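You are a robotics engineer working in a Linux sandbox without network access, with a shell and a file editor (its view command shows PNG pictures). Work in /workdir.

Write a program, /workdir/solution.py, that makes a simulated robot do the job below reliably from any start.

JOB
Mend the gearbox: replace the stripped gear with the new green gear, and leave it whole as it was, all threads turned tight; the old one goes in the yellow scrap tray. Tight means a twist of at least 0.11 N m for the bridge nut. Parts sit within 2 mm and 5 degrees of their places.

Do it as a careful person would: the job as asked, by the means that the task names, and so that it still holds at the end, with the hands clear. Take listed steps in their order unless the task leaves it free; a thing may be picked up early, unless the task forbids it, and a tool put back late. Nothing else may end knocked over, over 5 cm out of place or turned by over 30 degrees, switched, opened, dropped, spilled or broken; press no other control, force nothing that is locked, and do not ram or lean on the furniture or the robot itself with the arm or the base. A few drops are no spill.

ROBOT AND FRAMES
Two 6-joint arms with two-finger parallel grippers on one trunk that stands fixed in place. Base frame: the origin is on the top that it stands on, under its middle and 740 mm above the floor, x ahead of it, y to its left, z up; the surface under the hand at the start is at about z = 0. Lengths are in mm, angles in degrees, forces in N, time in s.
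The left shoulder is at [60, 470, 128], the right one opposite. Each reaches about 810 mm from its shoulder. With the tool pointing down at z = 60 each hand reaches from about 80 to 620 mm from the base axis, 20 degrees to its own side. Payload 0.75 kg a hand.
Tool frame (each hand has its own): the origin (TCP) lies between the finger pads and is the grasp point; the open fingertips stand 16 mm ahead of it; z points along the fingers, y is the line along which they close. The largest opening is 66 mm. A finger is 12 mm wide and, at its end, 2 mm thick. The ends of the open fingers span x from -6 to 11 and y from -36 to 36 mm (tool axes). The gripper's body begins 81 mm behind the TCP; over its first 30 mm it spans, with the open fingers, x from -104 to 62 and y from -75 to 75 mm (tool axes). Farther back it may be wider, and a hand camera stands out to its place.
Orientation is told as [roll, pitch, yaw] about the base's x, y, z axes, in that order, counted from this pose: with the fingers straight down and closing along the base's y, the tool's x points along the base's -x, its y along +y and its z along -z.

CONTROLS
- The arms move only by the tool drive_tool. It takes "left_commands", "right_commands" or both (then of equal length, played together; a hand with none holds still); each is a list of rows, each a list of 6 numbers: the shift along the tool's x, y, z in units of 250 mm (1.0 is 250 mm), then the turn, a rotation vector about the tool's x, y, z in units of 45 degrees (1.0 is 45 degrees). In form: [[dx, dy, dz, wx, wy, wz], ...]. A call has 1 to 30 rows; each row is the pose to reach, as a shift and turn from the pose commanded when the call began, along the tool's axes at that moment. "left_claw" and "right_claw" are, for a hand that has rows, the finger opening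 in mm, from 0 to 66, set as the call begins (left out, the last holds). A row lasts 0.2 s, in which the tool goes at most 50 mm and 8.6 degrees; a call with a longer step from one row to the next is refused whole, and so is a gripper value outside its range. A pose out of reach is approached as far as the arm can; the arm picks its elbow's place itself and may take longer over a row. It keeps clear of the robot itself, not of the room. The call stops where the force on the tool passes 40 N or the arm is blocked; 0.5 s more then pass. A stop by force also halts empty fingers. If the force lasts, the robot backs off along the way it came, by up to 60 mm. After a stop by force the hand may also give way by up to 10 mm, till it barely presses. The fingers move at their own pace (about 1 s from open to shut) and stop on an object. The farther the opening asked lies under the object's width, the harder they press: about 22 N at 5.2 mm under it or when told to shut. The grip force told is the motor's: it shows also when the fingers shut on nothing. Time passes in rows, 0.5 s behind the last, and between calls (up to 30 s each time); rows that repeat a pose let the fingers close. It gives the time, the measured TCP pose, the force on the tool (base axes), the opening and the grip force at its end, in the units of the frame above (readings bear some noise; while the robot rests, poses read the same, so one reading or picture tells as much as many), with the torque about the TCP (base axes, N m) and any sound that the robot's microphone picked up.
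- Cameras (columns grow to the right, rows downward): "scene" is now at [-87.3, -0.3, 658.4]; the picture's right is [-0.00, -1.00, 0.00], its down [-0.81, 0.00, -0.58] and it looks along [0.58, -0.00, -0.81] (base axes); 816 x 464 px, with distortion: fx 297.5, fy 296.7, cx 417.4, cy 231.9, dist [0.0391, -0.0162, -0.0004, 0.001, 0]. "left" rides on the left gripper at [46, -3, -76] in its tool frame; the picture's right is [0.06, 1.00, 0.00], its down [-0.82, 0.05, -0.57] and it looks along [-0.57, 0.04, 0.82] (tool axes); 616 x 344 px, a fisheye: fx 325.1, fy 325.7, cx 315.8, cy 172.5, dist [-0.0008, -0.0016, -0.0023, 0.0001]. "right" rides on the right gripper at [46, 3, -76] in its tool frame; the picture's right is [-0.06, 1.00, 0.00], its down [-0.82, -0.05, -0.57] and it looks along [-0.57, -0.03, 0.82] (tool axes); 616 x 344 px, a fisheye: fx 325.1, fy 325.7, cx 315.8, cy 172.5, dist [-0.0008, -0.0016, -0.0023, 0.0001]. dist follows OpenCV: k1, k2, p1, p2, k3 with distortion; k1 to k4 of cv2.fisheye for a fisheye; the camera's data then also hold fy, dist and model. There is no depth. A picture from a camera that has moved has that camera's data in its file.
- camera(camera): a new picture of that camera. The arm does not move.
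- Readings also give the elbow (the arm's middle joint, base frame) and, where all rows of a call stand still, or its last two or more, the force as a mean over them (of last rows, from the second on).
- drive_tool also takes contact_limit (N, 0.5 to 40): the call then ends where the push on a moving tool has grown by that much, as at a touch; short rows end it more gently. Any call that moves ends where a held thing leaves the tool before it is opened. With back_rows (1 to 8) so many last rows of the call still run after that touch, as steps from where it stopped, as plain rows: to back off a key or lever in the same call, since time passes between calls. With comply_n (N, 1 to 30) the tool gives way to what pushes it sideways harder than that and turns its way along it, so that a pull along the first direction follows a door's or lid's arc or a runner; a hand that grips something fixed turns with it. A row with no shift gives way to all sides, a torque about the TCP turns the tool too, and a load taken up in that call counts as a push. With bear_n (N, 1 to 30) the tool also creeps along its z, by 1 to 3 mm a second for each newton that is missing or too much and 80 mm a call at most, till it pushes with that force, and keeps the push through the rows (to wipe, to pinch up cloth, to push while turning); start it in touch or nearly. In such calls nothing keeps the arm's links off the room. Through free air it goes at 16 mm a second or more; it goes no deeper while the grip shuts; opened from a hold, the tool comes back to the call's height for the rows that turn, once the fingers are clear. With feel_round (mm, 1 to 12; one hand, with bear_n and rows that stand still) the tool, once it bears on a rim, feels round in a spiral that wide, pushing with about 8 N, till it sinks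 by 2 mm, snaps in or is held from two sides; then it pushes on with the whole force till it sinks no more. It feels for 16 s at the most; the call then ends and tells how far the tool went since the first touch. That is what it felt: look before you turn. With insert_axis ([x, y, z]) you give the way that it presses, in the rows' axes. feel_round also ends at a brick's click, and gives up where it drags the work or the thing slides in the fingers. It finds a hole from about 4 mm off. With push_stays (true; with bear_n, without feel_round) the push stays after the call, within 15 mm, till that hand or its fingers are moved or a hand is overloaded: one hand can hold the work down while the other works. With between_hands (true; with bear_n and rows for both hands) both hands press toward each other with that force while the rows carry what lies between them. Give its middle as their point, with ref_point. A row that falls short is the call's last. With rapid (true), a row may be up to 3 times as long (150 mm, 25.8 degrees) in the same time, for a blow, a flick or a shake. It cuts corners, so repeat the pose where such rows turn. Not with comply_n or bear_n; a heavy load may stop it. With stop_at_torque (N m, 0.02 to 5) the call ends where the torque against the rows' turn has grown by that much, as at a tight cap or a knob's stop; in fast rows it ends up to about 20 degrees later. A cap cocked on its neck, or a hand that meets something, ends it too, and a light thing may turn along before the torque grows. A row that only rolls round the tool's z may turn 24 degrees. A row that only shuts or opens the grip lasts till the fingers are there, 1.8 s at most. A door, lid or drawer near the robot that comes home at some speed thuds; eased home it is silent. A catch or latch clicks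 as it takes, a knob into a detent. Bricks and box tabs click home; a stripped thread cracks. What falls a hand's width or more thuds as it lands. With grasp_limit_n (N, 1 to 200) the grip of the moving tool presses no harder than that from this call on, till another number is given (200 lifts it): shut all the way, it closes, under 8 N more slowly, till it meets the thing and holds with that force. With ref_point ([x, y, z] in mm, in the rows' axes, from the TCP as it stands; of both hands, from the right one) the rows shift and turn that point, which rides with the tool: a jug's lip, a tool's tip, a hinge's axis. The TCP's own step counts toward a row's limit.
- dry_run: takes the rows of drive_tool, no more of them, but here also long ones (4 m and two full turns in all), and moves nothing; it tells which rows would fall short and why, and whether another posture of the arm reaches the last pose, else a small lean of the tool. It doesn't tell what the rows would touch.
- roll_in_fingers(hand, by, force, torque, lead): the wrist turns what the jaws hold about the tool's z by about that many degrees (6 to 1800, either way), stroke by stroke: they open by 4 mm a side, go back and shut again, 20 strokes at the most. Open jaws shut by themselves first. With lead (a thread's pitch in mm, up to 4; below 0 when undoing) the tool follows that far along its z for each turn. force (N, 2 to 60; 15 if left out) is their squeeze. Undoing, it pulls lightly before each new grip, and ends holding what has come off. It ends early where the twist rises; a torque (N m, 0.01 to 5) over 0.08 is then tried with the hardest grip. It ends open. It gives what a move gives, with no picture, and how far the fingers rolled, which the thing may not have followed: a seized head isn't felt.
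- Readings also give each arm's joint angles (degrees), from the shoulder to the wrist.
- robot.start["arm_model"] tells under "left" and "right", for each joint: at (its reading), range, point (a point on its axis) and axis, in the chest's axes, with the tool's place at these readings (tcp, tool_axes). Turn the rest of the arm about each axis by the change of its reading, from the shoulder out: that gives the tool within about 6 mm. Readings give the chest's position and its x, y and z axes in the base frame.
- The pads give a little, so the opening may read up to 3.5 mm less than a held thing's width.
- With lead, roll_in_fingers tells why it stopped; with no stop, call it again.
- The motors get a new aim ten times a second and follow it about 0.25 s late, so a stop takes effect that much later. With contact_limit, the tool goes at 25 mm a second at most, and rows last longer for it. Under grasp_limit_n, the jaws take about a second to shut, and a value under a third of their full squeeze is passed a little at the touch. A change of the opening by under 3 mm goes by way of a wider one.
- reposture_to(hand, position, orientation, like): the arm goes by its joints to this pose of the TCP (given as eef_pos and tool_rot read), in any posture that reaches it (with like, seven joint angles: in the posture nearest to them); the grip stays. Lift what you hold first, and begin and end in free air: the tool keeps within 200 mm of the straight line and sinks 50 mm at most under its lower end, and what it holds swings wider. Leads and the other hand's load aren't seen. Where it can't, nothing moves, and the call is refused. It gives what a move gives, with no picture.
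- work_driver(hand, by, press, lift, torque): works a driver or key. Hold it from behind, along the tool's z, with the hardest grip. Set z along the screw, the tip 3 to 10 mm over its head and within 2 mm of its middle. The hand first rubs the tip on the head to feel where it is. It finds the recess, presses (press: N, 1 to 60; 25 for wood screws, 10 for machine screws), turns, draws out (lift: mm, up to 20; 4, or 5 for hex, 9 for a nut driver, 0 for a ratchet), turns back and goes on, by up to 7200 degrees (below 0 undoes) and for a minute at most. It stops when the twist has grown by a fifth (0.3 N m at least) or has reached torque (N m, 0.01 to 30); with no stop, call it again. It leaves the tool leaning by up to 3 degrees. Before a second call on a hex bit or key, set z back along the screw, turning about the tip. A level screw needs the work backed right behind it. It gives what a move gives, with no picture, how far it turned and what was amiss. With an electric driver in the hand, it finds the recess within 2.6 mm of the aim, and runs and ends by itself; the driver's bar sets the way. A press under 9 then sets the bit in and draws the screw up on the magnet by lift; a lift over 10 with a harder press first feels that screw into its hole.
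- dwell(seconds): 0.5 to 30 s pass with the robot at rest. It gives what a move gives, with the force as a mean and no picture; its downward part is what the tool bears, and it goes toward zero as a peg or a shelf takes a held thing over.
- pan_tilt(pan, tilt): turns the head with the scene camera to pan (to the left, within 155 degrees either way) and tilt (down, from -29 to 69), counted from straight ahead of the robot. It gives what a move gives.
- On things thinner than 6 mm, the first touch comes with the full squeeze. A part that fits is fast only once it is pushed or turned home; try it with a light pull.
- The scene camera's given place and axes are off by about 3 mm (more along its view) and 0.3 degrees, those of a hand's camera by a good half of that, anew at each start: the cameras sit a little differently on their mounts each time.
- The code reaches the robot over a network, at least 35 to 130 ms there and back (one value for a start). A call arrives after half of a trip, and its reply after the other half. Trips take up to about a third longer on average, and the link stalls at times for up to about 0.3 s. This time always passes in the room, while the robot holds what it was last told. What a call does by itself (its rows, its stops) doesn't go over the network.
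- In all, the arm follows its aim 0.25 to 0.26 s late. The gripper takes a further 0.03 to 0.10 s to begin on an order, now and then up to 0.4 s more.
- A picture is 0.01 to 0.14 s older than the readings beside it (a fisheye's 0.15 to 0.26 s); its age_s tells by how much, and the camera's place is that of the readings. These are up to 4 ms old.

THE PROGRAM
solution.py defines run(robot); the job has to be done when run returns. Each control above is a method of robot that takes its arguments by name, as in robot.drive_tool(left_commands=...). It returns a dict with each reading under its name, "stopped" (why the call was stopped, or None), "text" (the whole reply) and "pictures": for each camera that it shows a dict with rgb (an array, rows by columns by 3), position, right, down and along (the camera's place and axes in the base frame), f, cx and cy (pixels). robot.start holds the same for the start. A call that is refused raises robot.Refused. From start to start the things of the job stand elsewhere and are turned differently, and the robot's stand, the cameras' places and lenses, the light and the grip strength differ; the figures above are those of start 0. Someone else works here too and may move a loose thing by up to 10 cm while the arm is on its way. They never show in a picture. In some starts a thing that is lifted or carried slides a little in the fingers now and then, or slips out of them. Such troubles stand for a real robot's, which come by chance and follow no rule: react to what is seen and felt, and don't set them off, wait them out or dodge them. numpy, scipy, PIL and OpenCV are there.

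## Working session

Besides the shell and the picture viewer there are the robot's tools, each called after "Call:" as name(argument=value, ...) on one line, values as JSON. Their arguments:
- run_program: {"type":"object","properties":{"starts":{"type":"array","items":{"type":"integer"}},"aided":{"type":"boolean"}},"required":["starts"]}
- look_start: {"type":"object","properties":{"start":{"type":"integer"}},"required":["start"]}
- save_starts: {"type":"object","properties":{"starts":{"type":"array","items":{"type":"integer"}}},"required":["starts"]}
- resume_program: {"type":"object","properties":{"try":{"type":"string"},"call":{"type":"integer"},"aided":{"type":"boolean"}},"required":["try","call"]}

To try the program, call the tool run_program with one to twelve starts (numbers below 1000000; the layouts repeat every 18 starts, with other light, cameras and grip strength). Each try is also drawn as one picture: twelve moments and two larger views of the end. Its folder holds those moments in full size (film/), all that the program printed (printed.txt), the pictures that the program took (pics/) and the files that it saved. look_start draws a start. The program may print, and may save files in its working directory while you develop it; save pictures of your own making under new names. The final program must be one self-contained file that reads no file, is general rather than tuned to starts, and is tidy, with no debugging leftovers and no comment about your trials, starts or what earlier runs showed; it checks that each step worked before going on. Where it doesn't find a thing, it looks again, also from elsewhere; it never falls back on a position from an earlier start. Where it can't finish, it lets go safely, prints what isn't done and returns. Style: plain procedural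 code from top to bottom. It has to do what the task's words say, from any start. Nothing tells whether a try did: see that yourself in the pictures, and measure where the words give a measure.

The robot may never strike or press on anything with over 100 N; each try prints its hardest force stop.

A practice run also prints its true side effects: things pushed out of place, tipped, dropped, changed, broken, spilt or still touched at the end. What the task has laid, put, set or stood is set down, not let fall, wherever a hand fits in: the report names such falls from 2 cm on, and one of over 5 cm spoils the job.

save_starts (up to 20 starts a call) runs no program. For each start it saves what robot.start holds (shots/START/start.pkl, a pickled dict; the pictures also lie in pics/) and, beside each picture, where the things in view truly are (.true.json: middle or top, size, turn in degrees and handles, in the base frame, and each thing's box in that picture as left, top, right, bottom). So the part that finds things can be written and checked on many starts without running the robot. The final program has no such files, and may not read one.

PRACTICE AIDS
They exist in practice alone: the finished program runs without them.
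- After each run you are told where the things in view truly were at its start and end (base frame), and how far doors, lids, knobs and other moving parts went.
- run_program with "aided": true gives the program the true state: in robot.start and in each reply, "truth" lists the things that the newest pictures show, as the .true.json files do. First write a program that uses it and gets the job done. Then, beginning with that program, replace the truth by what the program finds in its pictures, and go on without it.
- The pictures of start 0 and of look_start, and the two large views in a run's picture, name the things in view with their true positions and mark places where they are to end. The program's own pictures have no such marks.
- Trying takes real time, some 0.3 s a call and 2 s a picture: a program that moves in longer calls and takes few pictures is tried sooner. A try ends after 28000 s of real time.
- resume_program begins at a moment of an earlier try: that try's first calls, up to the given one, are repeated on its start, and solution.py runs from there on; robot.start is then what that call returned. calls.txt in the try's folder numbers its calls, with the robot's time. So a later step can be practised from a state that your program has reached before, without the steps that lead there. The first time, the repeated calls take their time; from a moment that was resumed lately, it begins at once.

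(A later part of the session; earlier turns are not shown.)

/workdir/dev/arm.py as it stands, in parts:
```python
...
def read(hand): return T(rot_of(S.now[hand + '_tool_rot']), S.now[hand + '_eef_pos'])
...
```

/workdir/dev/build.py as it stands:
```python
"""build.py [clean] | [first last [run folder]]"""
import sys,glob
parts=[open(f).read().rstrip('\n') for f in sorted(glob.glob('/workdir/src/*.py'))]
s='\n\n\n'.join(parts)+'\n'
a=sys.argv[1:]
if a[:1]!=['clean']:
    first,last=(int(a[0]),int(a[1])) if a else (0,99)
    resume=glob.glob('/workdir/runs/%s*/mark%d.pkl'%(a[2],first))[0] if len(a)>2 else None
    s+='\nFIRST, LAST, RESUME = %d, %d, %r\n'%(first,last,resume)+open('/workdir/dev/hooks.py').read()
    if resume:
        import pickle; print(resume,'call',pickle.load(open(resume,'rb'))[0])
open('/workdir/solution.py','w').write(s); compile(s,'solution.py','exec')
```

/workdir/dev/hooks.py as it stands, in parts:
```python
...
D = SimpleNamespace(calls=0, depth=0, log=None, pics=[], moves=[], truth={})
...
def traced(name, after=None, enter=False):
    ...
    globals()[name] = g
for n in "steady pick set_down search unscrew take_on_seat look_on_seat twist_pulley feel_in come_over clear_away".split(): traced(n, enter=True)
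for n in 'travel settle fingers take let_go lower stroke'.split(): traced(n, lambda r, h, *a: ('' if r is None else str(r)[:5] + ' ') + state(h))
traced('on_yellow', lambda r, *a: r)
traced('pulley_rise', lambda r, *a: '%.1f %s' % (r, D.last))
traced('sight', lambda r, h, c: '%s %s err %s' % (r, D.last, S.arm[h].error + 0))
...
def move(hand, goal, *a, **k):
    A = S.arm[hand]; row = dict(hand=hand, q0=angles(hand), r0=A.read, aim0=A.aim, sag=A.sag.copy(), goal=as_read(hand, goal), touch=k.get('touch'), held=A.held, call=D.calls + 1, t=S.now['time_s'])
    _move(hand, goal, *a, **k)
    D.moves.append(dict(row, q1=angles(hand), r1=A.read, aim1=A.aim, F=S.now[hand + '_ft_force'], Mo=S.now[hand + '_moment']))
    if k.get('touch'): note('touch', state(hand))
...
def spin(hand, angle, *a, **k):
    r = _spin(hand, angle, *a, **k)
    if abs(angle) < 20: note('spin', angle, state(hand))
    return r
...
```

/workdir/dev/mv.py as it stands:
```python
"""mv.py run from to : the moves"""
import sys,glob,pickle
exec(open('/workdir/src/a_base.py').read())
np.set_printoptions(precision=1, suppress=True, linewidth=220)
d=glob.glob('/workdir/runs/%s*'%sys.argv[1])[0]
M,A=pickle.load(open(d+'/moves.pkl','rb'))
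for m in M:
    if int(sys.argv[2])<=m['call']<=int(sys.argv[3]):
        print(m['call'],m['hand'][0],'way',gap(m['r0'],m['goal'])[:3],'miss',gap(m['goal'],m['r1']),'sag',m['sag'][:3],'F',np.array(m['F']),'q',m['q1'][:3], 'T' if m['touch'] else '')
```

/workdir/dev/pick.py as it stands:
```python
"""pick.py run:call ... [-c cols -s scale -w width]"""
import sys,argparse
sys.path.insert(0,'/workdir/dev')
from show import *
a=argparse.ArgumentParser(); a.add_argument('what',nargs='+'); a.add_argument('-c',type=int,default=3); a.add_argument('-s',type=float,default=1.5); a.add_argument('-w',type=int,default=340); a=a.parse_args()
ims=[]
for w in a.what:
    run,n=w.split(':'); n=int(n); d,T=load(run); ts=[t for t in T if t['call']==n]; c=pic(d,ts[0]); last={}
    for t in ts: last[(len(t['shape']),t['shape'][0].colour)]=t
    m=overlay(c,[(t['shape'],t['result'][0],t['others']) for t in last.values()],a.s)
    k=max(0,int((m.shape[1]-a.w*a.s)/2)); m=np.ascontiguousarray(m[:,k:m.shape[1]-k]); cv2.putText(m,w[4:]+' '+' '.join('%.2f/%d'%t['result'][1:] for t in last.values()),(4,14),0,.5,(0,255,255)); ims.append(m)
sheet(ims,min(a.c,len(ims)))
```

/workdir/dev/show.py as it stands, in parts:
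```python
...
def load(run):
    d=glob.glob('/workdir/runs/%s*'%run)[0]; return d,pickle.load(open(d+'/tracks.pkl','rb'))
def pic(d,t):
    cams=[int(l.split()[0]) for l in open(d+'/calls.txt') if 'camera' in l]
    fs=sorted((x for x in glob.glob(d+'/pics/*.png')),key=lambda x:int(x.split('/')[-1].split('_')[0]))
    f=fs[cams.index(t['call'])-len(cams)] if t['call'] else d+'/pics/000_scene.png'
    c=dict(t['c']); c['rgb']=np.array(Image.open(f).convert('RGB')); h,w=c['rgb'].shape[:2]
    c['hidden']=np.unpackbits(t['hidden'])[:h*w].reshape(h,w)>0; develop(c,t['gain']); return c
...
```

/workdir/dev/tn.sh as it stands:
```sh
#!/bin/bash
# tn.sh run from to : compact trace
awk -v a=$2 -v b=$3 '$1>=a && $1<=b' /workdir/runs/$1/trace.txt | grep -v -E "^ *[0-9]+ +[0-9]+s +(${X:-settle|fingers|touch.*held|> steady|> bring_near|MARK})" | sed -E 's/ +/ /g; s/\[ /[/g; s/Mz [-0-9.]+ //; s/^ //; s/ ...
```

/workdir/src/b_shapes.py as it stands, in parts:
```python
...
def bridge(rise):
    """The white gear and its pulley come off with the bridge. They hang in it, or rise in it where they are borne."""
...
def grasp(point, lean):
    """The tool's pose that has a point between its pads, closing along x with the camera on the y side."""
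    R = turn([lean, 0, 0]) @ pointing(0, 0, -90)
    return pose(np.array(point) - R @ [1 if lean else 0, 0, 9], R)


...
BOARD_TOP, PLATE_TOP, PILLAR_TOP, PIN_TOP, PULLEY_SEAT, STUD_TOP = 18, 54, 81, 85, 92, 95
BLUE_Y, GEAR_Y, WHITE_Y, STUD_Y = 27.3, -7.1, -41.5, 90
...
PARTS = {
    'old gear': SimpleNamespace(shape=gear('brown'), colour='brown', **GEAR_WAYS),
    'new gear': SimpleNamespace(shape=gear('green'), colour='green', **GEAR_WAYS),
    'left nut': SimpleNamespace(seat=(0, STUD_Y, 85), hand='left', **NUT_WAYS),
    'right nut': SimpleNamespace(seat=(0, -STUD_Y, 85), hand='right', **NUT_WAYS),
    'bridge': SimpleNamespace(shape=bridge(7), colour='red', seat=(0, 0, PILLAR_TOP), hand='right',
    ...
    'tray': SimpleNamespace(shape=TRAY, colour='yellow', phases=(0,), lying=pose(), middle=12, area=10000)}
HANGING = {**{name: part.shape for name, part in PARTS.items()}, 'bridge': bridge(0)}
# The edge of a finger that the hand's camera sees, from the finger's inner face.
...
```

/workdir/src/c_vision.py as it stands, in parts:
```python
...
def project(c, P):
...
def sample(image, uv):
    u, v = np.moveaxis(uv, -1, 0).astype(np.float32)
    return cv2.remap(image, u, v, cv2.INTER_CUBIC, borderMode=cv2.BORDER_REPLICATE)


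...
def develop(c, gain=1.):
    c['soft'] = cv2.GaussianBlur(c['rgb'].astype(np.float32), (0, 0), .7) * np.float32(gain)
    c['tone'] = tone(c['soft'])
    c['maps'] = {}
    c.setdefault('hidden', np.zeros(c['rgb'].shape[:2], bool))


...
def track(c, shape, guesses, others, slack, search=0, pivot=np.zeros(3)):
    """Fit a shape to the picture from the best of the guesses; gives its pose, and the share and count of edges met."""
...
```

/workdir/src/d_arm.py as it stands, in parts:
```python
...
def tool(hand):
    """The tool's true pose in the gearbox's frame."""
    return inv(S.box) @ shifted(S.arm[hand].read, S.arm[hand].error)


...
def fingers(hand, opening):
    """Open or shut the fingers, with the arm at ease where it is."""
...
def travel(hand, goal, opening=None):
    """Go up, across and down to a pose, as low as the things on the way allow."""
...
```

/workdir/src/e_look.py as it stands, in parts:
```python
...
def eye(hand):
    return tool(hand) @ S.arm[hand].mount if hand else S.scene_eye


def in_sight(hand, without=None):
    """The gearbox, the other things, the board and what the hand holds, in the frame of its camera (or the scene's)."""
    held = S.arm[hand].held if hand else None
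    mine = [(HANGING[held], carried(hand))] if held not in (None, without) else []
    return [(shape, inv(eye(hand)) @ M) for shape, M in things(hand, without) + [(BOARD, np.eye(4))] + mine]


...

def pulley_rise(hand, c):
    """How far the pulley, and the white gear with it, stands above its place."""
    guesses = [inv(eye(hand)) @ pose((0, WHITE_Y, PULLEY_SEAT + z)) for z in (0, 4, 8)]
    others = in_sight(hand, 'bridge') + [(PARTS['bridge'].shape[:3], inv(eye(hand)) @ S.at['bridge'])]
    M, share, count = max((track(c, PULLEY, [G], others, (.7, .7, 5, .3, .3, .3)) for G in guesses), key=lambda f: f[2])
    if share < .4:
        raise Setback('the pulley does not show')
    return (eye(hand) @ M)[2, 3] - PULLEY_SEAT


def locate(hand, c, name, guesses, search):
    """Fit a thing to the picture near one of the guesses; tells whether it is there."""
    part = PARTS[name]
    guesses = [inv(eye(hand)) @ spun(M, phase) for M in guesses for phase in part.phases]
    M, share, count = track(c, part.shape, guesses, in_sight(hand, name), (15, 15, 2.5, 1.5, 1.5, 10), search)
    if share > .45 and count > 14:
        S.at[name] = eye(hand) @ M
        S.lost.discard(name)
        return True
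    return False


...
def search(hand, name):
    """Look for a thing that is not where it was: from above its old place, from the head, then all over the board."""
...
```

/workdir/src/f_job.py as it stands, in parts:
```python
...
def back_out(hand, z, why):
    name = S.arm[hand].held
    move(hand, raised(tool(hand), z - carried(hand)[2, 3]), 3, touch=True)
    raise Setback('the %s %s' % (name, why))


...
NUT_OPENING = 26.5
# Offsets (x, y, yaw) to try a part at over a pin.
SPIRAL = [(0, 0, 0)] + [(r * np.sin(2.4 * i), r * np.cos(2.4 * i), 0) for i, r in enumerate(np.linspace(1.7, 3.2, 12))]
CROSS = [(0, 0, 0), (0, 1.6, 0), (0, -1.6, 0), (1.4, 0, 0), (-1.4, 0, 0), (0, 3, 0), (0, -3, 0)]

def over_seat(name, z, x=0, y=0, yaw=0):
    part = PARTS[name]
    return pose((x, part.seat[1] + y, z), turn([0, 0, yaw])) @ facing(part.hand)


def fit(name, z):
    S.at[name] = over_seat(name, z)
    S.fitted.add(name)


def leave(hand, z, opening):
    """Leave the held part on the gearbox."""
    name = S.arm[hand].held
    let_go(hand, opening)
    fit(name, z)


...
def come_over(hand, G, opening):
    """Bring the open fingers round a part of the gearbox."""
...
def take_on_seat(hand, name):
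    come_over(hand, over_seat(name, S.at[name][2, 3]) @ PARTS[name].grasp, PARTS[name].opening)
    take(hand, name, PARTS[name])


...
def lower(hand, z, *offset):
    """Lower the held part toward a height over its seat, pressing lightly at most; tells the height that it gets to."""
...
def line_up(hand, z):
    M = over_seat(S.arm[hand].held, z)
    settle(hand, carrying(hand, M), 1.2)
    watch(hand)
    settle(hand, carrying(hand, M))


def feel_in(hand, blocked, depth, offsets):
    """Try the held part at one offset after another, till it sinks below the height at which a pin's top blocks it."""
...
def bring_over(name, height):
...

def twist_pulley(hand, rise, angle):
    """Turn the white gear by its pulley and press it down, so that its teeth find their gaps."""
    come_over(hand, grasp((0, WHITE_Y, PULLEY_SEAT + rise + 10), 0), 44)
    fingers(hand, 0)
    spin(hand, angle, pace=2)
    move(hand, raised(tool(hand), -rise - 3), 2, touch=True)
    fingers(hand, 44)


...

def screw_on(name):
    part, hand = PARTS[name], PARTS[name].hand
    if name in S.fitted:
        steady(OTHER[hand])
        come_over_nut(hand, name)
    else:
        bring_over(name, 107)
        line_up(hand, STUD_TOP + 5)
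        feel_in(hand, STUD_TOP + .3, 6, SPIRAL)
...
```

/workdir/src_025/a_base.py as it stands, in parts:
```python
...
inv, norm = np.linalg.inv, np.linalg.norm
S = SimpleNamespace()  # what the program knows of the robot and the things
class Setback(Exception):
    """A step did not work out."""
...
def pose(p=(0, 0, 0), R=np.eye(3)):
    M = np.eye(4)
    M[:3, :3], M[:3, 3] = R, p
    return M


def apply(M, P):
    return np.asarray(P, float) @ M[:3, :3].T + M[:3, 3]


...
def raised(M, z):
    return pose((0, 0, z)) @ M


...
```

View /workdir/pics/m.png

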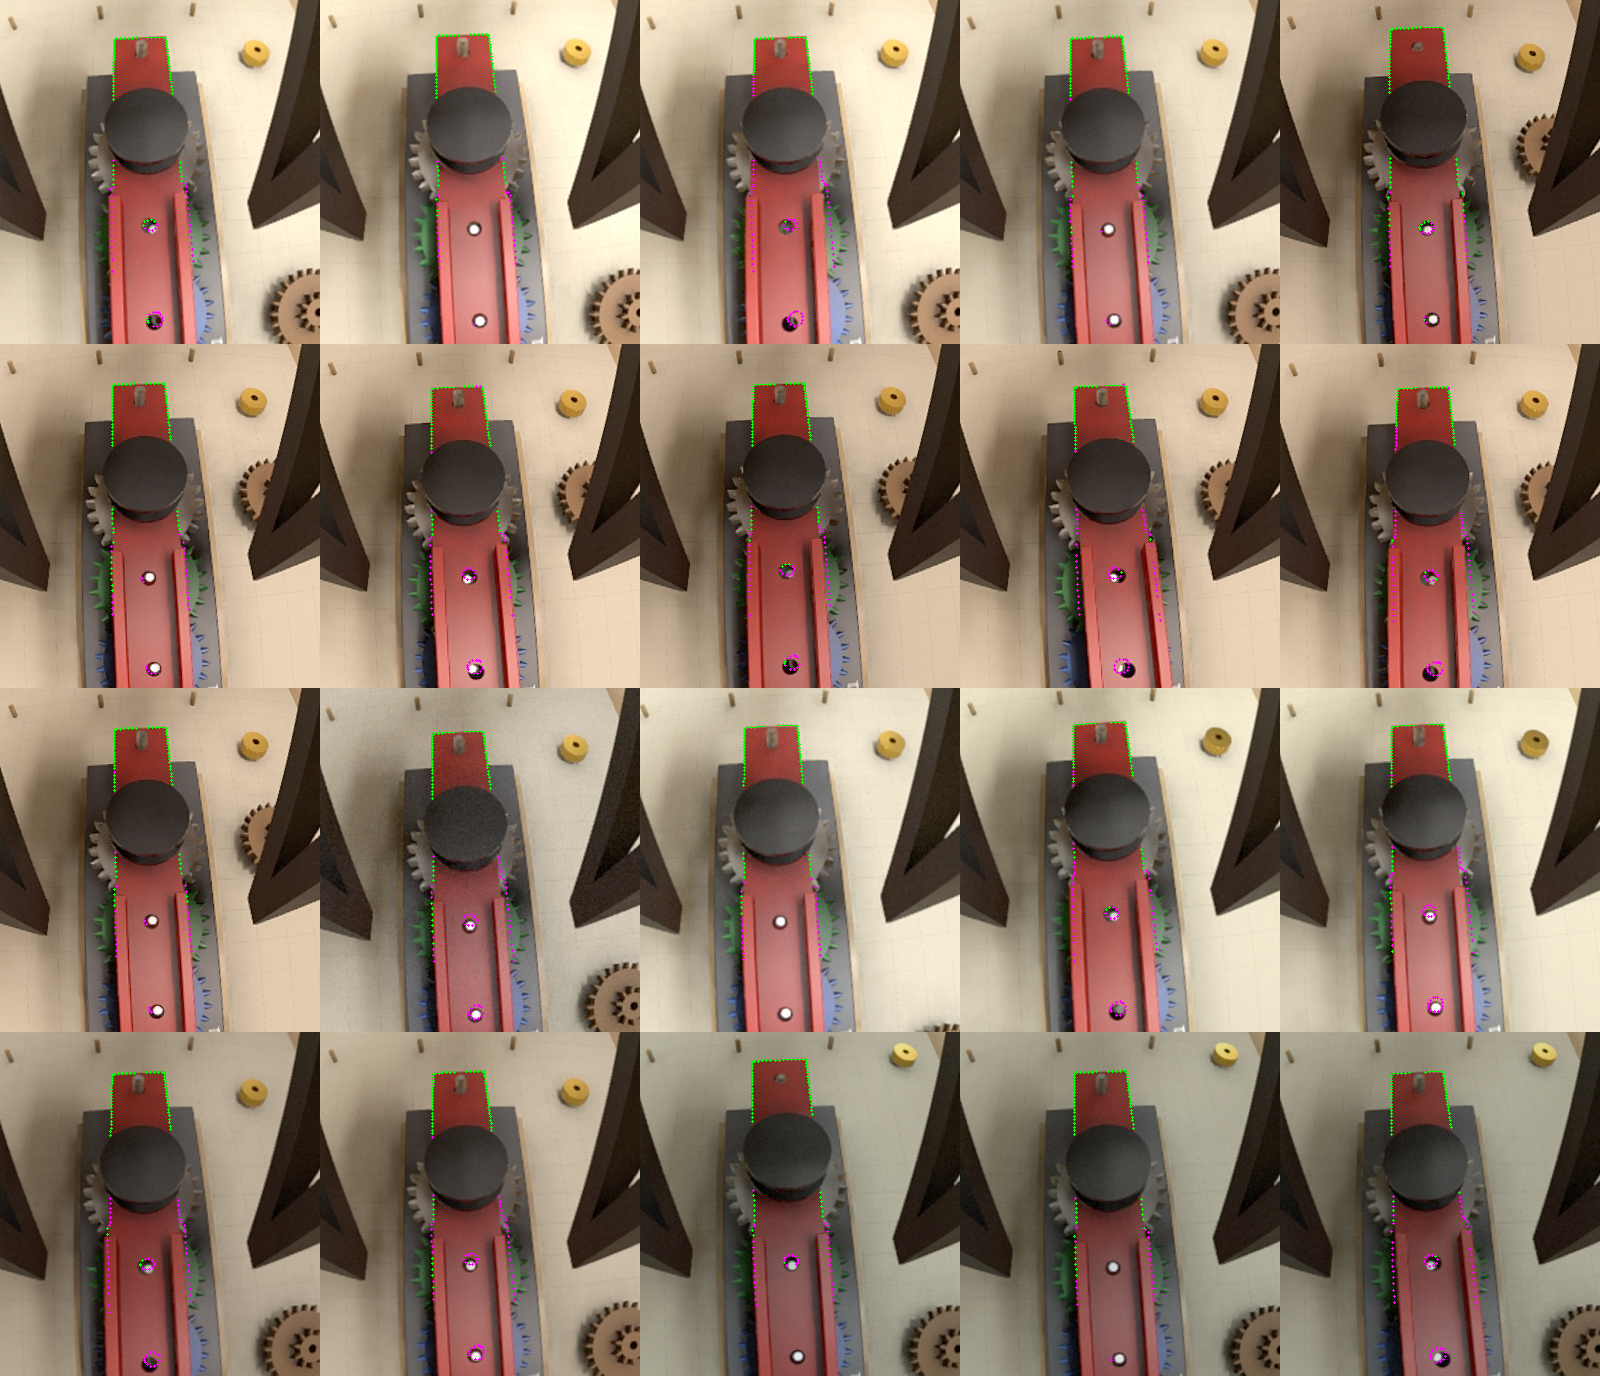

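```bash
cd /workdir && cp -r src src_027 && python3 - <<'EOF'
import re
p='src/e_look.py'; s=open(p).read()
a=s.index('def pulley_rise'); b=s.index('def locate')
s=s[:a]+'''def rise(hand, c, piece, beside):
    """How far a piece of the bridge stands above its place, as seen from above; beside it is the rest of the bridge."""
    guesses = [inv(eye(hand)) @ pose((0, 0, PILLAR_TOP + z)) for z in (0, 4, 8, 13)]
    others = in_sight(hand, 'bridge') + [(beside, guesses[0])]
    M, share, count = max((track(c, piece, [G], others, (.7, .7, 5, .3, .3, .3)) for G in guesses), key=lambda f: f[2])
    if count < 12:
        raise Setback('the bridge does not show on the gearbox')
    return (eye(hand) @ M)[2, 3] - PILLAR_TOP


def end_rise():
    """How far the bridge's left end stands above its pillar, as seen face on by the hand that steadies the frame."""
    c, grid = photograph('left'), np.mgrid[-9:10, 102:103, 76:106:.5].transpose(1, 2, 3, 0)[:, 0]
    redness = sample(c['tone'], project(c, apply(inv(eye('left')), grid)))[..., 1].mean(0)
    return grid[0, np.convolve(redness, np.ones(8), 'valid').argmax(), 2] - PILLAR_TOP


'''+s[b:]
open(p,'w').write(s)
p='src/b_shapes.py'; s=open(p).read()
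s=s.replace("""HANGING = {""","""PLATE, SHAFT = bridge(7)[:3], bridge(7)[3:]
HANGING = {""")
open(p,'w').write(s)
EOF
cat > dev/t21.py <<'EOF'
import sys,glob,pickle,re
sys.path.insert(0,'/workdir/dev')
from show import *
np.set_printoptions(precision=1, suppress=True, linewidth=220)
for run in sys.argv[1:]:
    d,T=load(run); lines=open(d+'/trace.txt').read().split('\n'); true=''
    for l in lines:
        m=re.search(r'bearing bridge [^;]*',l)
        if m: true=m.group(0)[15:]
        if 'pulley_rise' in l:
            n=int(l.split()[0]); ts=[t for t in T if t['call']==n and len(t['shape'])==2]; t=ts[0]; c=pic(d,t)
            E=t['guesses'][0]@pose((0,-WHITE_Y,-PULLEY_SEAT)); res=[]
            for piece,beside in ((SHAFT,PLATE),(PLATE,SHAFT)):
                guesses=[E@pose((0,0,81+z)) for z in (0,4,8,13)]
                F=[track(c,piece,[G],t['others'][:-1]+[(beside,guesses[0])],(.7,.7,5,.3,.3,.3)) for G in guesses]
                M,share,count=max(F,key=lambda f:f[2])
                res.append('%.1f  '%((inv(E)@M)[2,3]-81)+' '.join('%.0f:%.2f/%d'%((inv(E)@f[0])[2,3]-81,f[1],f[2]) for f in F))
            print(run[4:],n,true.ljust(22),l.split('->')[1].split()[0],'|',' | '.join(res))
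EOF
python3 dev/t21.py 027_start9 027_start6 027_start14 027_start19 027_start20 027_start26
cat > dev/t20.py <<'EOF'
import sys,glob,pickle
for f in sorted(glob.glob('/workdir/src/*.py')): exec(open(f).read())
for f in sorted(glob.glob('/workdir/runs/%s/peek*.pkl'%sys.argv[1])):
    d=pickle.load(open(f,'rb')); vars(S).update(d['S']); S.now=d['now']; c=d['c']; develop(c,S.arm['left'].gain)
    photograph=lambda h:c
    print(f[-7:-4], end_rise(), end='; ')
EOF
python3 dev/t20.py 028_start9
```

```text
start9 352 [2, -1, 95] y-91 t5    0.6 | -0.1  -0:0.81/17 0:0.81/17 6:0.05/1 13:0.17/4 | 0.2  0:0.56/40 0:0.56/40 1:0.57/40 1:0.57/40
start9 379 [0, 0, 88] y-90 t0     0.2 | 0.1  -0:0.89/17 0:1.00/19 8:0.00/0 14:0.05/1 | 0.7  1:0.66/48 1:0.66/48 1:0.67/48 1:0.67/48
start9 407 [3, 0, 95] y-92 t5     0.3 | -0.2  -0:0.81/17 0:0.81/17 7:0.09/2 14:0.28/7 | -0.2  -0:0.55/39 0:0.56/39 0:0.55/39 1:0.54/38
start9 479 [1, 0, 88] y-90 t0     0.7 | 0.4  0:0.90/19 0:0.95/20 9:0.13/3 15:0.18/4 | 0.8  0:0.69/49 0:0.69/49 1:0.69/49 1:0.71/51
start6 340 [1, 0, 92] y-90 t3     6.8 | 6.9  6:0.78/18 6:0.78/18 7:0.78/18 7:0.83/19 | 8.3  8:0.56/58 8:0.56/58 9:0.56/58 9:0.55/57
start6 369 [1, 1, 88] y-90 t0     -1.3 | -1.1  -1:0.90/18 -1:0.95/19 7:0.13/3 13:0.08/2 | 0.0  -1:0.62/43 -0:0.62/43 -0:0.62/44 0:0.65/47
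start6 395 [-1, 0, 95] y-89 t5    -1.6 | -1.6  -2:0.81/17 -1:0.81/17 8:0.04/1 14:0.14/3 | -0.2  -1:0.61/43 -0:0.62/45 0:0.56/40 1:0.53/38
start6 425 [2, 0, 95] y-91 t5     -1.0 | -1.2  -1:0.71/15 -1:0.71/15 8:0.04/1 14:0.17/4 | -0.4  -1:0.44/32 -0:0.46/33 -0:0.46/33 6:0.22/23
start6 451 [-2, 0, 95] y-88 t5    -0.1 | -0.7  -1:0.89/17 -0:0.89/17 8:0.09/2 13:0.00/0 | -0.2  -0:0.57/41 0:0.53/38 0:0.53/38 1:0.51/37
start6 474 [3, 0, 95] y-92 t5     -1.2 | -1.2  -1:0.85/17 -1:0.85/17 8:0.17/4 14:0.23/5 | -0.4  -1:0.51/36 -1:0.54/38 -0:0.57/39 8:0.20/21
start6 521 [1, 1, 88] y-90 t0     0.1 | 0.1  -0:0.86/18 0:0.90/19 7:0.17/4 15:0.14/3 | 0.5  -0:0.62/45 0:0.62/45 0:0.63/46 1:0.66/48
start14 362 [1, 0, 95] y-90 t5     -1.2 | -1.0  -1:0.24/5 -1:0.29/6 8:0.09/2 13:0.00/0 | -1.0  -1:0.52/41 -1:0.49/38 -0:0.49/38 15:0.11/12
start14 391 [0, 1, 88] y-90 t0     -0.4 | -0.4  -0:0.81/17 -0:0.81/17 7:0.04/1 13:0.17/4 | -0.0  -0:0.57/41 -0:0.58/42 -0:0.61/44 0:0.59/44
start19 364 [2, 0, 95] y-91 t5     -1.2 | -1.2  -1:0.67/14 -1:0.71/15 8:0.17/4 13:0.00/0 | -0.5  -0:0.56/40 -0:0.56/40 0:0.50/36 0:0.50/36
start19 398 [1, 0, 88] y-90 t0     -1.8 | -1.7  -2:0.80/16 -1:0.80/16 8:0.17/4 15:0.23/5 | 0.1  -0:0.60/43 0:0.60/44 0:0.61/44 0:0.61/44
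start20 402 [0, 0, 92] y-90 t3     6.7 | 6.6  7:1.00/23 7:1.00/23 7:1.00/23 7:1.00/23 | 8.3  8:0.52/56 8:0.53/57 8:0.53/57 9:0.53/57
start20 433 [0, 1, 88] y-90 t0     -0.4 | -0.7  -1:0.95/18 -1:1.00/19 9:0.22/5 14:0.29/7 | -0.0  -1:0.66/46 -0:0.66/46 -0:0.66/46 -0:0.66/47
start20 465 [-1, 0, 95] y-89 t5    -0.8 | -1.2  -1:0.84/16 -1:0.58/11 9:0.17/4 14:0.33/7 | -0.7  -1:0.57/39 -0:0.55/38 -0:0.55/38 0:0.52/37
start20 493 [2, 1, 95] y-91 t5     -0.3 | -0.6  -1:0.90/18 -1:1.00/20 10:0.13/3 12:0.14/3 | -0.5  -1:0.55/39 -0:0.55/39 0:0.52/37 7:0.22/23
start20 531 [-2, 0, 96] y-88 t3    6.2 | 6.8  6:0.91/21 6:0.91/21 7:0.96/22 7:1.00/23 | 1.9  2:0.55/41 2:0.54/40 2:0.53/40 2:0.53/40
start20 566 [0, 1, 88] y-90 t0     -0.9 | -1.3  -1:0.95/18 -1:0.95/18 7:0.17/4 13:0.26/6 | -0.7  -1:0.73/52 -0:0.72/52 -0:0.73/52 -0:0.73/52
start26 466 [-1, 4, 92] y-90 t3    6.1 | 5.8  5:0.43/9 5:0.62/13 6:0.77/17 13:0.09/2 | 8.2  8:0.54/56 8:0.55/57 8:0.56/58 8:0.57/59
start26 503 [-2, 4, 88] y-90 t0    -1.5 | -1.4  -1:0.85/17 -1:0.81/17 8:0.04/1 13:0.05/1 | -0.2  -1:0.69/50 -0:0.69/50 -0:0.71/51 0:0.71/51
start26 529 [-2, 4, 88] y-89 t0    -1.5 | -1.5  -2:0.80/16 -1:0.80/16 8:0.09/2 17:0.14/3 | -0.2  -1:0.67/49 -0:0.69/50 -0:0.70/51 0:0.70/51
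327 21.0; 331 20.0; 336 18.5; 339 16.0; 341 16.0; 343 15.5; 367 19.0; 371 4.5; 373 1.0; 375 1.5; 396 20.5; 400 15.5; 402 16.0; 404 16.0; 406 16.0; 430 18.5; 433 15.5; 438 15.5; 443 15.0; 448 15.5; 452 15.5; 457 15.5; 462 15.0; 474 21.0; 477 21.0; 481 21.0; 483 18.0; 492 18.0; 495 8.0; 497 1.5; 499 1.5; 
```

```bash
cd /workdir && python3 - <<'EOF'
p='src/f_job.py'; s=open(p).read()
a=s.index('def twist_pulley'); b=s.index('def screw_on')
s=s[:a]+'''def twist_pulley(hand, high, angle):
    """Turn the white gear by its pulley and press it down, so that its teeth find their gaps."""
    come_over(hand, grasp((0, WHITE_Y, PULLEY_SEAT + high + 10), 0), 44)
    fingers(hand, 0)
    spin(hand, angle, pace=2)
    move(hand, raised(tool(hand), -high - 3), 2, touch=True)
    fingers(hand, 44)


def rock(hand):
    """Nudge the bridge to either side with loose fingers, so that an end that rests on its stud drops on."""
    G = over_seat('bridge', PILLAR_TOP + 4) @ PARTS['bridge'].grasp
    for x in (0, -5, 5, -5, 0):
        move(hand, pose((x, 0, 0)) @ G, 1.5, touch=True)


def fit_bridge(name):
    """Put the bridge on. Where it stays high, the white gear stands on the new one, or else an end on its stud."""
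    part, hand = PARTS[name], PARTS[name].hand
    bring_over(name, 134)
    line_up(hand, 124)
    feel_in(hand, 110, 9, SPIRAL)
    line_up(hand, STUD_TOP + 4)
    lower(hand, PILLAR_TOP - 6, *feel_in(hand, STUD_TOP, 9, CROSS))
    for twist in (6, -12, 18, -12, 6):
        leave(hand, PILLAR_TOP + 1, 31)
        if end_rise() > 5:
            rock(hand)
        travel(hand, over_seat(name, 108) @ part.grasp, 66)
        c = photograph(hand)
        pulley, right_end = rise(hand, c, SHAFT[:2], PLATE), rise(hand, c, PLATE, SHAFT)
        if max(pulley, right_end, end_rise() - 2) < 3.5:
            return fit(name, PILLAR_TOP)
        if pulley > 3.5 and right_end < 11:
            twist_pulley(hand, pulley, twist)
        take_on_seat(hand, name)
        lower(hand, PILLAR_TOP - 6)
    back_out(hand, 132, 'does not come down on its pillars')


'''+s[b:]
s=s.replace("CROSS = [(0, 0, 0), (0, 1.6, 0), (0, -1.6, 0), (1.4, 0, 0), (-1.4, 0, 0), (0, 3, 0), (0, -3, 0)]",
"CROSS = [(0, 0), (0, -1.6), (0, 1.6), (-1.6, -.8), (1.6, -.8), (0, -3), (0, 3)]")
s=s.replace("# Offsets (x, y, yaw) to try a part at over a pin.","# Offsets to try a part at over a pin.")
s=s.replace("SPIRAL = [(0, 0, 0)] + [(r * np.sin(2.4 * i), r * np.cos(2.4 * i), 0) for","SPIRAL = [(0, 0)] + [(r * np.sin(2.4 * i), r * np.cos(2.4 * i)) for")
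open(p,'w').write(s)
p='dev/hooks.py'; s=open(p).read()
s=s.replace("traced('pulley_rise', lambda r, *a: '%.1f %s' % (r, D.last))","traced('rise', lambda r, *a: '%.1f %s' % (r, D.last))\ntraced('end_rise', lambda r: r)")
s=s.replace("twist_pulley feel_in","twist_pulley rock feel_in")
open(p,'w').write(s)
EOF
python3 dev/build.py 6 6 027_start9
```

```text
/workdir/runs/027_start9/mark6.pkl call 302
```

Call:
resume_program(try="027_start9", call=302, aided=true)

```text
start 9: the program ran to its end; ended at 501 s after 52 calls; force stops 0; side effects: gb frame is still touched; picture: runs/029_start9/film.png
truly, at the start (base frame, mm): blue gear middle [350.0, -13.0, 62.0], turned -90.0 degrees; green gear middle [392.0, -199.0, 30.0], turned -172.0 degrees; white gear middle [350.0, -81.0, 77.0], turned -90.0 degrees; bearing bridge middle [350.0, -40.0, 88.0], turned -90.0 degrees; bridge nut middle [350.0, 50.0, 91.0], turned -90.0 degrees; bridge nut middle [350.0, -130.0, 91.0], turned -90.0 degrees; output pulley middle [350.0, -81.0, 99.0], turned -90.0 degrees; stripped gear middle [350.0, -47.0, 66.0], turned -90.0 degrees; yellow scrap tray top [435.0, 175.0, 22.0], turned -90.0 degrees; gearbox frame middle [350.0, -40.0, 56.0], turned -90.0 degrees; motor pinion middle [350.0, 22.0, 59.0], turned to 0.0 degrees (shut 0.0, open 360.0); cream project board middle [365.0, -40.0, 16.0], turned -90.0 degrees; yellow scrap tray middle [435.0, 175.0, 29.0], turned -90.0 degrees; gearbox leaflet middle [644.0, -21.0, 133.0], turned -90.0 degrees
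truly, at the end (base frame, mm): blue gear middle [350.0, -13.0, 62.0], turned -90.0 degrees; green gear middle [350.0, -47.0, 66.0], turned -165.0 degrees; white gear middle [350.0, -81.0, 77.0], turned -102.0 degrees; bearing bridge middle [350.0, -39.0, 88.0], turned -90.0 degrees; bridge nut middle [262.0, 103.0, 24.0], turned 82.0 degrees; bridge nut middle [263.0, -181.0, 24.0], turned 87.0 degrees; output pulley middle [350.0, -81.0, 99.0], turned -102.0 degrees; stripped gear middle [262.0, 0.0, 30.0], turned -104.0 degrees; motor pinion middle [350.0, 22.0, 59.0], turned to -0.0 degrees (shut 0.0, open 360.0); gearbox frame middle [350.0, -40.0, 56.0], turned -90.0 degrees; cream project board middle [365.0, -40.0, 16.0], turned -90.0 degrees; yellow scrap tray middle [435.0, 175.0, 29.0], turned -90.0 degrees; gearbox leaflet middle [644.0, -21.0, 133.0], turned -90.0 degrees
truly, parts that move: motor pinion turns from 0 (shut) to 360 (open) degrees: 0 at the start, 0 to 0 on the way, -0 at the end
time 500 calls 354
```

```bash
cd /workdir && X="fingers|> steady|> bring_near|MARK|travel|> come_over|> feel_in|> take_on|sight|take |let_go|locate" W=170 dev/tn.sh 029_start9 322 360; python3 dev/mv.py 029_start9 322 360
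```

```text
322 TRUE  bearing bridge [2, -2, 138] y-90 t1; 
322 inspect right -> 0.68/69 0.69/70 0.73/72 0.69/70 off [0.1 0. 3.3 0.5 0.1 -0.3]
325 settle right 1.2 -> [0.4 -12.5 141.9] yaw -90.4 F[-2.6 -3.1 -1.3] w 25.3 held [0.3 -0.1 125.4][0.2 0.1 -0.1]
326 TRUE  bearing bridge [2, 0, 132] y-90 t1; 
326 inspect right -> 0.69/70 0.72/73 0.73/70 0.69/70 off [0.1 -0.1 3.2 0.6 0.2 -0.3]
328 settle right -> [0.3 -13. 140.5] yaw -90.3 F[1.7 2.7 0.8] w 25.3 held [0.3 -0.4 124. ][0. -0.2 0. ]
329 touch [0.8 -12.7 128.8] yaw -90.5 F[-0.1 0.9 1.1] w 25.3 held [0.8 -0.1 112.4][0.3 0. -0.1]
330 touch [0.9 -11.7 117.8] yaw -90.4 F[0.5 -0.3 1.5] w 25.3 held [0.9 0.9 101.4][0.2 -0.2 -0.1]
330 lower right 101.0 0.0 0.0 -> 101.3 [0.9 -11.7 117.8] yaw -90.4 F[0.5 -0.3 1.5] w 25.3 held [0.9 0.9 101.4][0.2 -0.2 -0.1]
331 settle right 1.2 -> [0.6 -11.7 115. ] yaw -90.4 F[0.6 -1.1 0.5] w 25.3 held [0.6 0.8 98.5][-0.1 -0.1 -0.1]
332 TRUE  bearing bridge [2, 0, 105] y-90 t1; 
332 inspect right -> 0.79/70 0.78/68 0.66/58 0.81/72 off [0.5 -0.1 1.7 -0.2 0.3 -0.6]
336 settle right -> [1. -12.1 115.1] yaw -90.6 F[1.9 4.4 -0.2] w 25.3 held [0.5 0.4 100. ][0.4 0.2 0.1]
337 touch [0.9 -10.8 110.7] yaw -90.5 F[-3.2 -3.8 6.8] w 25.3 held [0.5 1.7 95.7][0.6 -0.2 0.1]
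337 lower right 86.0 0.0 0.0 -> 95.65 [0.9 -10.8 110.7] yaw -90.5 F[-3.2 -3.8 6.8] w 25.3 held [0.5 1.7 95.7][0.6 -0.2 0.1]
338 touch [0.3 -12.7 113.7] yaw -90.6 F[0.7 1.8 -2.5] w 25.3 held [-0.2 -0.3 98.5][-0.1 0.1 0.1]
340 settle right 0.8 2.0 -> [0.6 -13.2 113.1] yaw -90.7 F[3.6 6.4 -0.9] w 25.3 held [0.2 -0.8 97.9][0.1 -0.1 0. ]
341 touch [0.9 -12.3 106.7] yaw -90.7 F[0.3 0.9 3.4] w 25.3 held [0.6 0.3 91.7][0.8 -0.3 -0.1]
341 lower right 86.0 0.0 -1.6 -> 91.69 [0.9 -12.3 106.7] yaw -90.7 F[0.3 0.9 3.4] w 25.3 held [0.6 0.3 91.7][0.8 -0.3 -0.1]
342 touch [1.2 -12.3 103.9] yaw -90.7 F[-1.7 -0.7 9.5] w 25.3 held [0.8 0.3 88.9][0.8 -0.2 -0.1]
342 lower right 75.0 0.0 -1.6 -> 88.90 [1.2 -12.3 103.9] yaw -90.7 F[-1.7 -0.7 9.5] w 25.3 held [0.8 0.3 88.9][0.8 -0.2 -0.1]
344 TRUE  bearing bridge [2, -1, 95] y-90 t4; 
344 end_rise -> 16.0
344 > rock right
345 touch [0.9 -13.4 99.9] yaw -90.4 F[-3. -4.5 -0.9] w 31.3
346 touch [-3.7 -13.4 98.6] yaw -90.1 F[2.8 5.2 -0.3] w 31.5
347 touch [3.1 -12.7 98.8] yaw -90.0 F[-5.2 -3.8 -0.8] w 31.6
348 touch [-3.4 -13.1 99.7] yaw -90.3 F[3.7 4. 0.1] w 31.5
349 touch [0.5 -14.1 99.9] yaw -90.3 F[-4.7 -3.9 0. ] w 31.3
353 TRUE  bearing bridge [0, 1, 88] y-90 t0; 
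353 rise right -> 0.5 0.83/29 0.89/31 0.91/32 0.11/4
353 rise right -> 0.5 0.66/46 0.65/47 0.67/48 0.68/48
354 end_rise -> 1.0
323 r way [-1.   1.7 -7. ] miss [-1.2 -0.5 -0.3 -0.1 -0.1  0.3] sag [-0.5 -0.9 -3.4] F [ 3.   3.4 -0.5] q [49.9 21.7 78.1] 
324 r way [1.2 0.5 0.3] miss [-1.  -0.8  1.  -0.1 -0.   0.3] sag [-0.1 -0.7 -3.3] F [-3.6 -4.1 -2.7] q [49.9 21.7 77.8] 
325 r way [ 1.   0.8 -1. ] miss [ 0.3 -0.1  1.3  0.2  0.1 -0.1] sag [ 0.2 -0.5 -3.7] F [-2.6 -3.1 -1.3] q [49.7 21.7 77.8] 
327 r way [-1.6  0.2 -1.6] miss [ 0.4  0.6  1.4  0.  -0.3 -0.1] sag [ 0.1 -0.4 -4.1] F [ 2.3  1.3 -0.5] q [49.9 21.8 77.7] 
328 r way [-0.4 -0.6 -1.4] miss [ 0.2 -0.4  0.   0.  -0.2 -0. ] sag [-0.  -0.6 -4.6] F [1.7 2.7 0.8] q [49.8 21.8 78. ] 
329 r way [ -0.2   0.4 -12. ] miss [ 0.7 -0.1  0.3  0.2  0.  -0.2] sag [-0.1 -0.5 -4.6] F [-0.1  0.9  1.1] q [49.7 22.3 79.6] T
330 r way [ -0.7   0.1 -11.3] miss [ 0.8  0.9  0.3  0.2 -0.2 -0.1] sag [-0.1 -0.5 -4.6] F [ 0.5 -0.3  1.5] q [49.8 22.8 80.8] T
331 r way [-0.8 -0.9 -2.3] miss [ 0.5  0.9 -0.5 -0.1 -0.1 -0.1] sag [-0.1 -0.5 -4.6] F [ 0.6 -1.1  0.5] q [49.8 23.1 80.8] 
333 r way [-1.5 -1.  -0.9] miss [-0.9 -0.5 -2.4 -0.2  0.1  0.2] sag [-0.3 -0.8 -4.5] F [-3.1 -5.  -0.2] q [50.  23.5 80.6] 
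334 r way [0.9 0.5 2.4] miss [-0.7 -0.1 -1.5 -0.3  0.  -0. ] sag [ 0.  -0.6 -3.7] F [-0.4  0.2 -2.4] q [50.  23.5 80.5] 
335 r way [0.7 0.1 1.5] miss [ 0.4  0.7  1.   0.1 -0.2 -0.1] sag [ 0.3 -0.5 -3.1] F [ 1.   2.7 -1.3] q [50.  23.4 80.2] 
336 r way [-0.4 -0.7 -1. ] miss [0.6 0.3 0.9 0.4 0.2 0.1] sag [ 0.2 -0.8 -3.5] F [ 1.9  4.4 -0.2] q [49.7 23.3 80.4] 
337 r way [ -0.6  -0.3 -11.9] miss [ 0.5  1.6  7.5  0.6 -0.2  0. ] sag [-0.  -0.9 -3.8] F [-3.2 -3.8  6.8] q [49.9 23.5 81.1] T
338 r way [-0.4 -3.2  3. ] miss [-0.2  1.3  0.  -0.1  0.1  0.1] sag [-0.  -0.9 -3.8] F [ 0.7  1.8 -2.5] q [49.9 23.4 80.5] T
339 r way [ 0.2 -1.3 -0. ] miss [ 0.3  1.5 -0.1  0.   0.   0.1] sag [-0.  -0.9 -3.8] F [ 2.1  4.8 -0.8] q [49.9 23.4 80.5] 
340 r way [-0.3 -1.5  0.1] miss [ 0.1  0.8 -0.6  0.1 -0.1 -0. ] sag [-0.1 -1.4 -3.8] F [ 3.6  6.4 -0.9] q [49.9 23.2 81. ] 
341 r way [ -0.1  -0.8 -11.9] miss [ 0.4  1.7  5.5  0.8 -0.3 -0.2] sag [-0.2 -1.7 -3.6] F [0.3 0.9 3.4] q [49.8 23.4 82.2] T
342 r way [ -0.4  -1.7 -11.8] miss [ 0.7  1.7  9.   0.8 -0.2 -0.2] sag [-0.2 -1.7 -3.6] F [-1.7 -0.7  9.5] q [49.8 23.5 82.4] T
345 r way [-1.2  2.8 -0.6] miss [ 0.9 -1.1  1.5 -0.  -0.1 -0.4] sag [-0.2 -1.7 -3.6] F [-3.  -4.5 -0.9] q [49.9 23.8 82.6] T
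346 r way [-5.9  1.1 -1.5] miss [ 1.3 -1.1  0.2 -0.  -0.1 -0.1] sag [-0.2 -1.7 -3.6] F [ 2.8  5.2 -0.3] q [50.3 23.3 83.6] T
347 r way [ 8.7  1.1 -0.2] miss [-1.9 -0.4  0.4 -0.1  0.2  0.1] sag [-0.2 -1.7 -3.6] F [-5.2 -3.8 -0.8] q [49.6 24.5 81.7] T
348 r way [-8.1  0.4 -0.4] miss [ 1.6 -0.8  1.3  0.1 -0.1 -0.3] sag [-0.2 -1.7 -3.6] F [3.7 4.  0.1] q [50.3 23.3 83.6] T
349 r way [ 3.4  0.8 -1.3] miss [ 0.5 -1.8  1.5  0.1 -0.1 -0.3] sag [-0.2 -1.7 -3.6] F [-4.7 -3.9  0. ] q [49.8 23.6 83. ] T
350 r way [-0.  -0.  21.5] miss [-0.7 -1.7 -2.  -0.2  0.   0. ] sag [-0.2 -1.7 -3.6] F [ 0.3 -0.5 -1.8] q [49.8 22.3 81.1] 
352 r way [-0.1  3.  -0.8] miss [ 1.3 -1.5  1.5  0.2 -0.1 -0.2] sag [ 0.1 -1.1 -2.9] F [-3.4 -3.6 -1. ] q [49.8 22.6 80. ] 
```

```bash
cd /workdir && X="settle|fingers|touch|MARK" W=200 dev/tn.sh 027_start6 630 670; grep -n "bridge nut" runs/027_start6/trace.txt | sed -E 's/ +/ /g' | grep -o -E "^[0-9]+: *[0-9]+|bridge nut [^;]*" | tr '\n' ' ' | cut -c1-3000
```

```text
632 REPLY ['stopped in row 12 (right hand): the torque grew by the amount asked; the commanded pose is now the measured one']
632 stroke right right nut -1.0 10.5 -> stopp [-1.5 -91.1 107.1] yaw 84.6 F[0.9 0.7 1.3] w 17.6
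633 spin -2.5 [-1.7 -91.2 107.1] yaw 83.8 F[-0.2 0.4 0.2] w 17.6
634 spin -2.5 [-2.2 -91.2 107.1] yaw 81.6 F[-1.5 -0.9 -0.6] w 17.6
635 spin -2.5 [-2.4 -91. 107.1] yaw 79.1 F[-1.2 -0.2 -0.2] w 17.6
636 spin -2.5 [-2.5 -90.9 107.1] yaw 76.6 F[-0.8 0.3 1.4] w 17.6
637 spin -2.5 [-2.6 -90.9 107.1] yaw 74.1 F[-1.3 -1.4 0.3] w 17.6
638 spin -2.5 [-2.7 -91. 107.1] yaw 71.6 F[-2.4 -2.2 1. ] w 17.6
639 spin -2.5 [-2.7 -90.8 107. ] yaw 69.1 F[0.5 0.5 3.9] w 17.6
642 STEP 8 screw_on left nut
645 travel right -> [-104.2 -293.6 198.9] yaw 0.3 F[-0.7 -1.4 -1.6] w 26.6
645 > pick left left nut
649 travel left 34.0 -> [-84.1 137.8 91.7] yaw -89.9 F[0.8 -0.5 0.9] w 34.2
650 TRUE   bearing bridge [0, 1, 88] y-90 t0; bridge nut [-73, 83, 24] y83 t0; bridge nut [0, -90, 91] y51 t0;  
650 locate left left nut 35.0 -> True 0.73/40 [-87.5 140.3 19.7][0.1 -0.1 -179.9]
655 TRUE bridge nut [-69, 66, 24] y83 t0
655 locate left left nut 15.0 -> False 0.00/0 [-87.5 140.3 19.7][0.1 -0.1 -179.9]
658 travel left 34.0 -> [-87.9 140.8 85.9] yaw -90.0 F[-2.5 3.4 1.2] w 34.2
659 locate left left nut 35.0 -> False 0.00/0 [-87.5 140.3 19.7][0.1 -0.1 -179.9]
659 locate left left nut 25.0 -> True 0.00/0 0.61/17 [42.4 168.2 18.3][0. 0. 19.5]
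659 SETBACK the left hand cannot get at the left nut
659 STEP 8 screw_on left nut
659 SETBACK neither hand can get at the left nut
659 STEP 8 screw_on left nut
659 SETBACK neither hand can get at the left nut
659 STEP 8 screw_on left nut
659 SETBACK neither hand can get at the left nut
659 STEP 8 screw_on left nut
659 SETBACK neither hand can get at the left nut
659 > clear_away
662 travel left -> [-103.6 366.7 200. ] yaw -0.7 F[-0.3 0.3 0.2] w 34.2
8: 7 bridge nut [0, 90, 91] y-90 t0 bridge nut [0, -90, 91] y-90 t0 83: 98 bridge nut [-1, 89, 102] y82 t0 87: 103 bridge nut [-89, 141, 59] y83 t1 93: 110 bridge nut [-88, 141, 24] y83 t0 bridge nut [0, -90, 91] y-90 t0 170: 206 bridge nut [0, -91, 101] y88 t0 174: 211 bridge nut [-88, 141, 24] y83 t0 bridge nut [-86, -139, 55] y87 t1 180: 218 bridge nut [-85, -139, 24] y87 t0 188: 224 bridge nut [-88, 141, 24] y83 t0 336: 369 bridge nut [-88, 142, 24] y83 t0 341: 373 bridge nut [-85, -139, 24] y87 t0 498: 539 bridge nut [-85, -141, 49] y86 t0 502: 543 bridge nut [-88, 142, 24] y83 t0 bridge nut [2, -90, 113] y85 t1 506: 547 bridge nut [3, -90, 106] y85 t0 530: 568 bridge nut [-88, 142, 24] y83 t0 bridge nut [1, -89, 96] y84 t0 593: 650 bridge nut [-73, 83, 24] y83 t0 bridge nut [0, -90, 91] y51 t0 596: 655 bridge nut [-69, 66, 24] y83 t0 
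```

```bash
cd /workdir && python3 dev/pick.py 027_start6:650 027_start6:655 027_start6:659 -c 2 -s 1.3 -w 616
```

```text
(no output)
```

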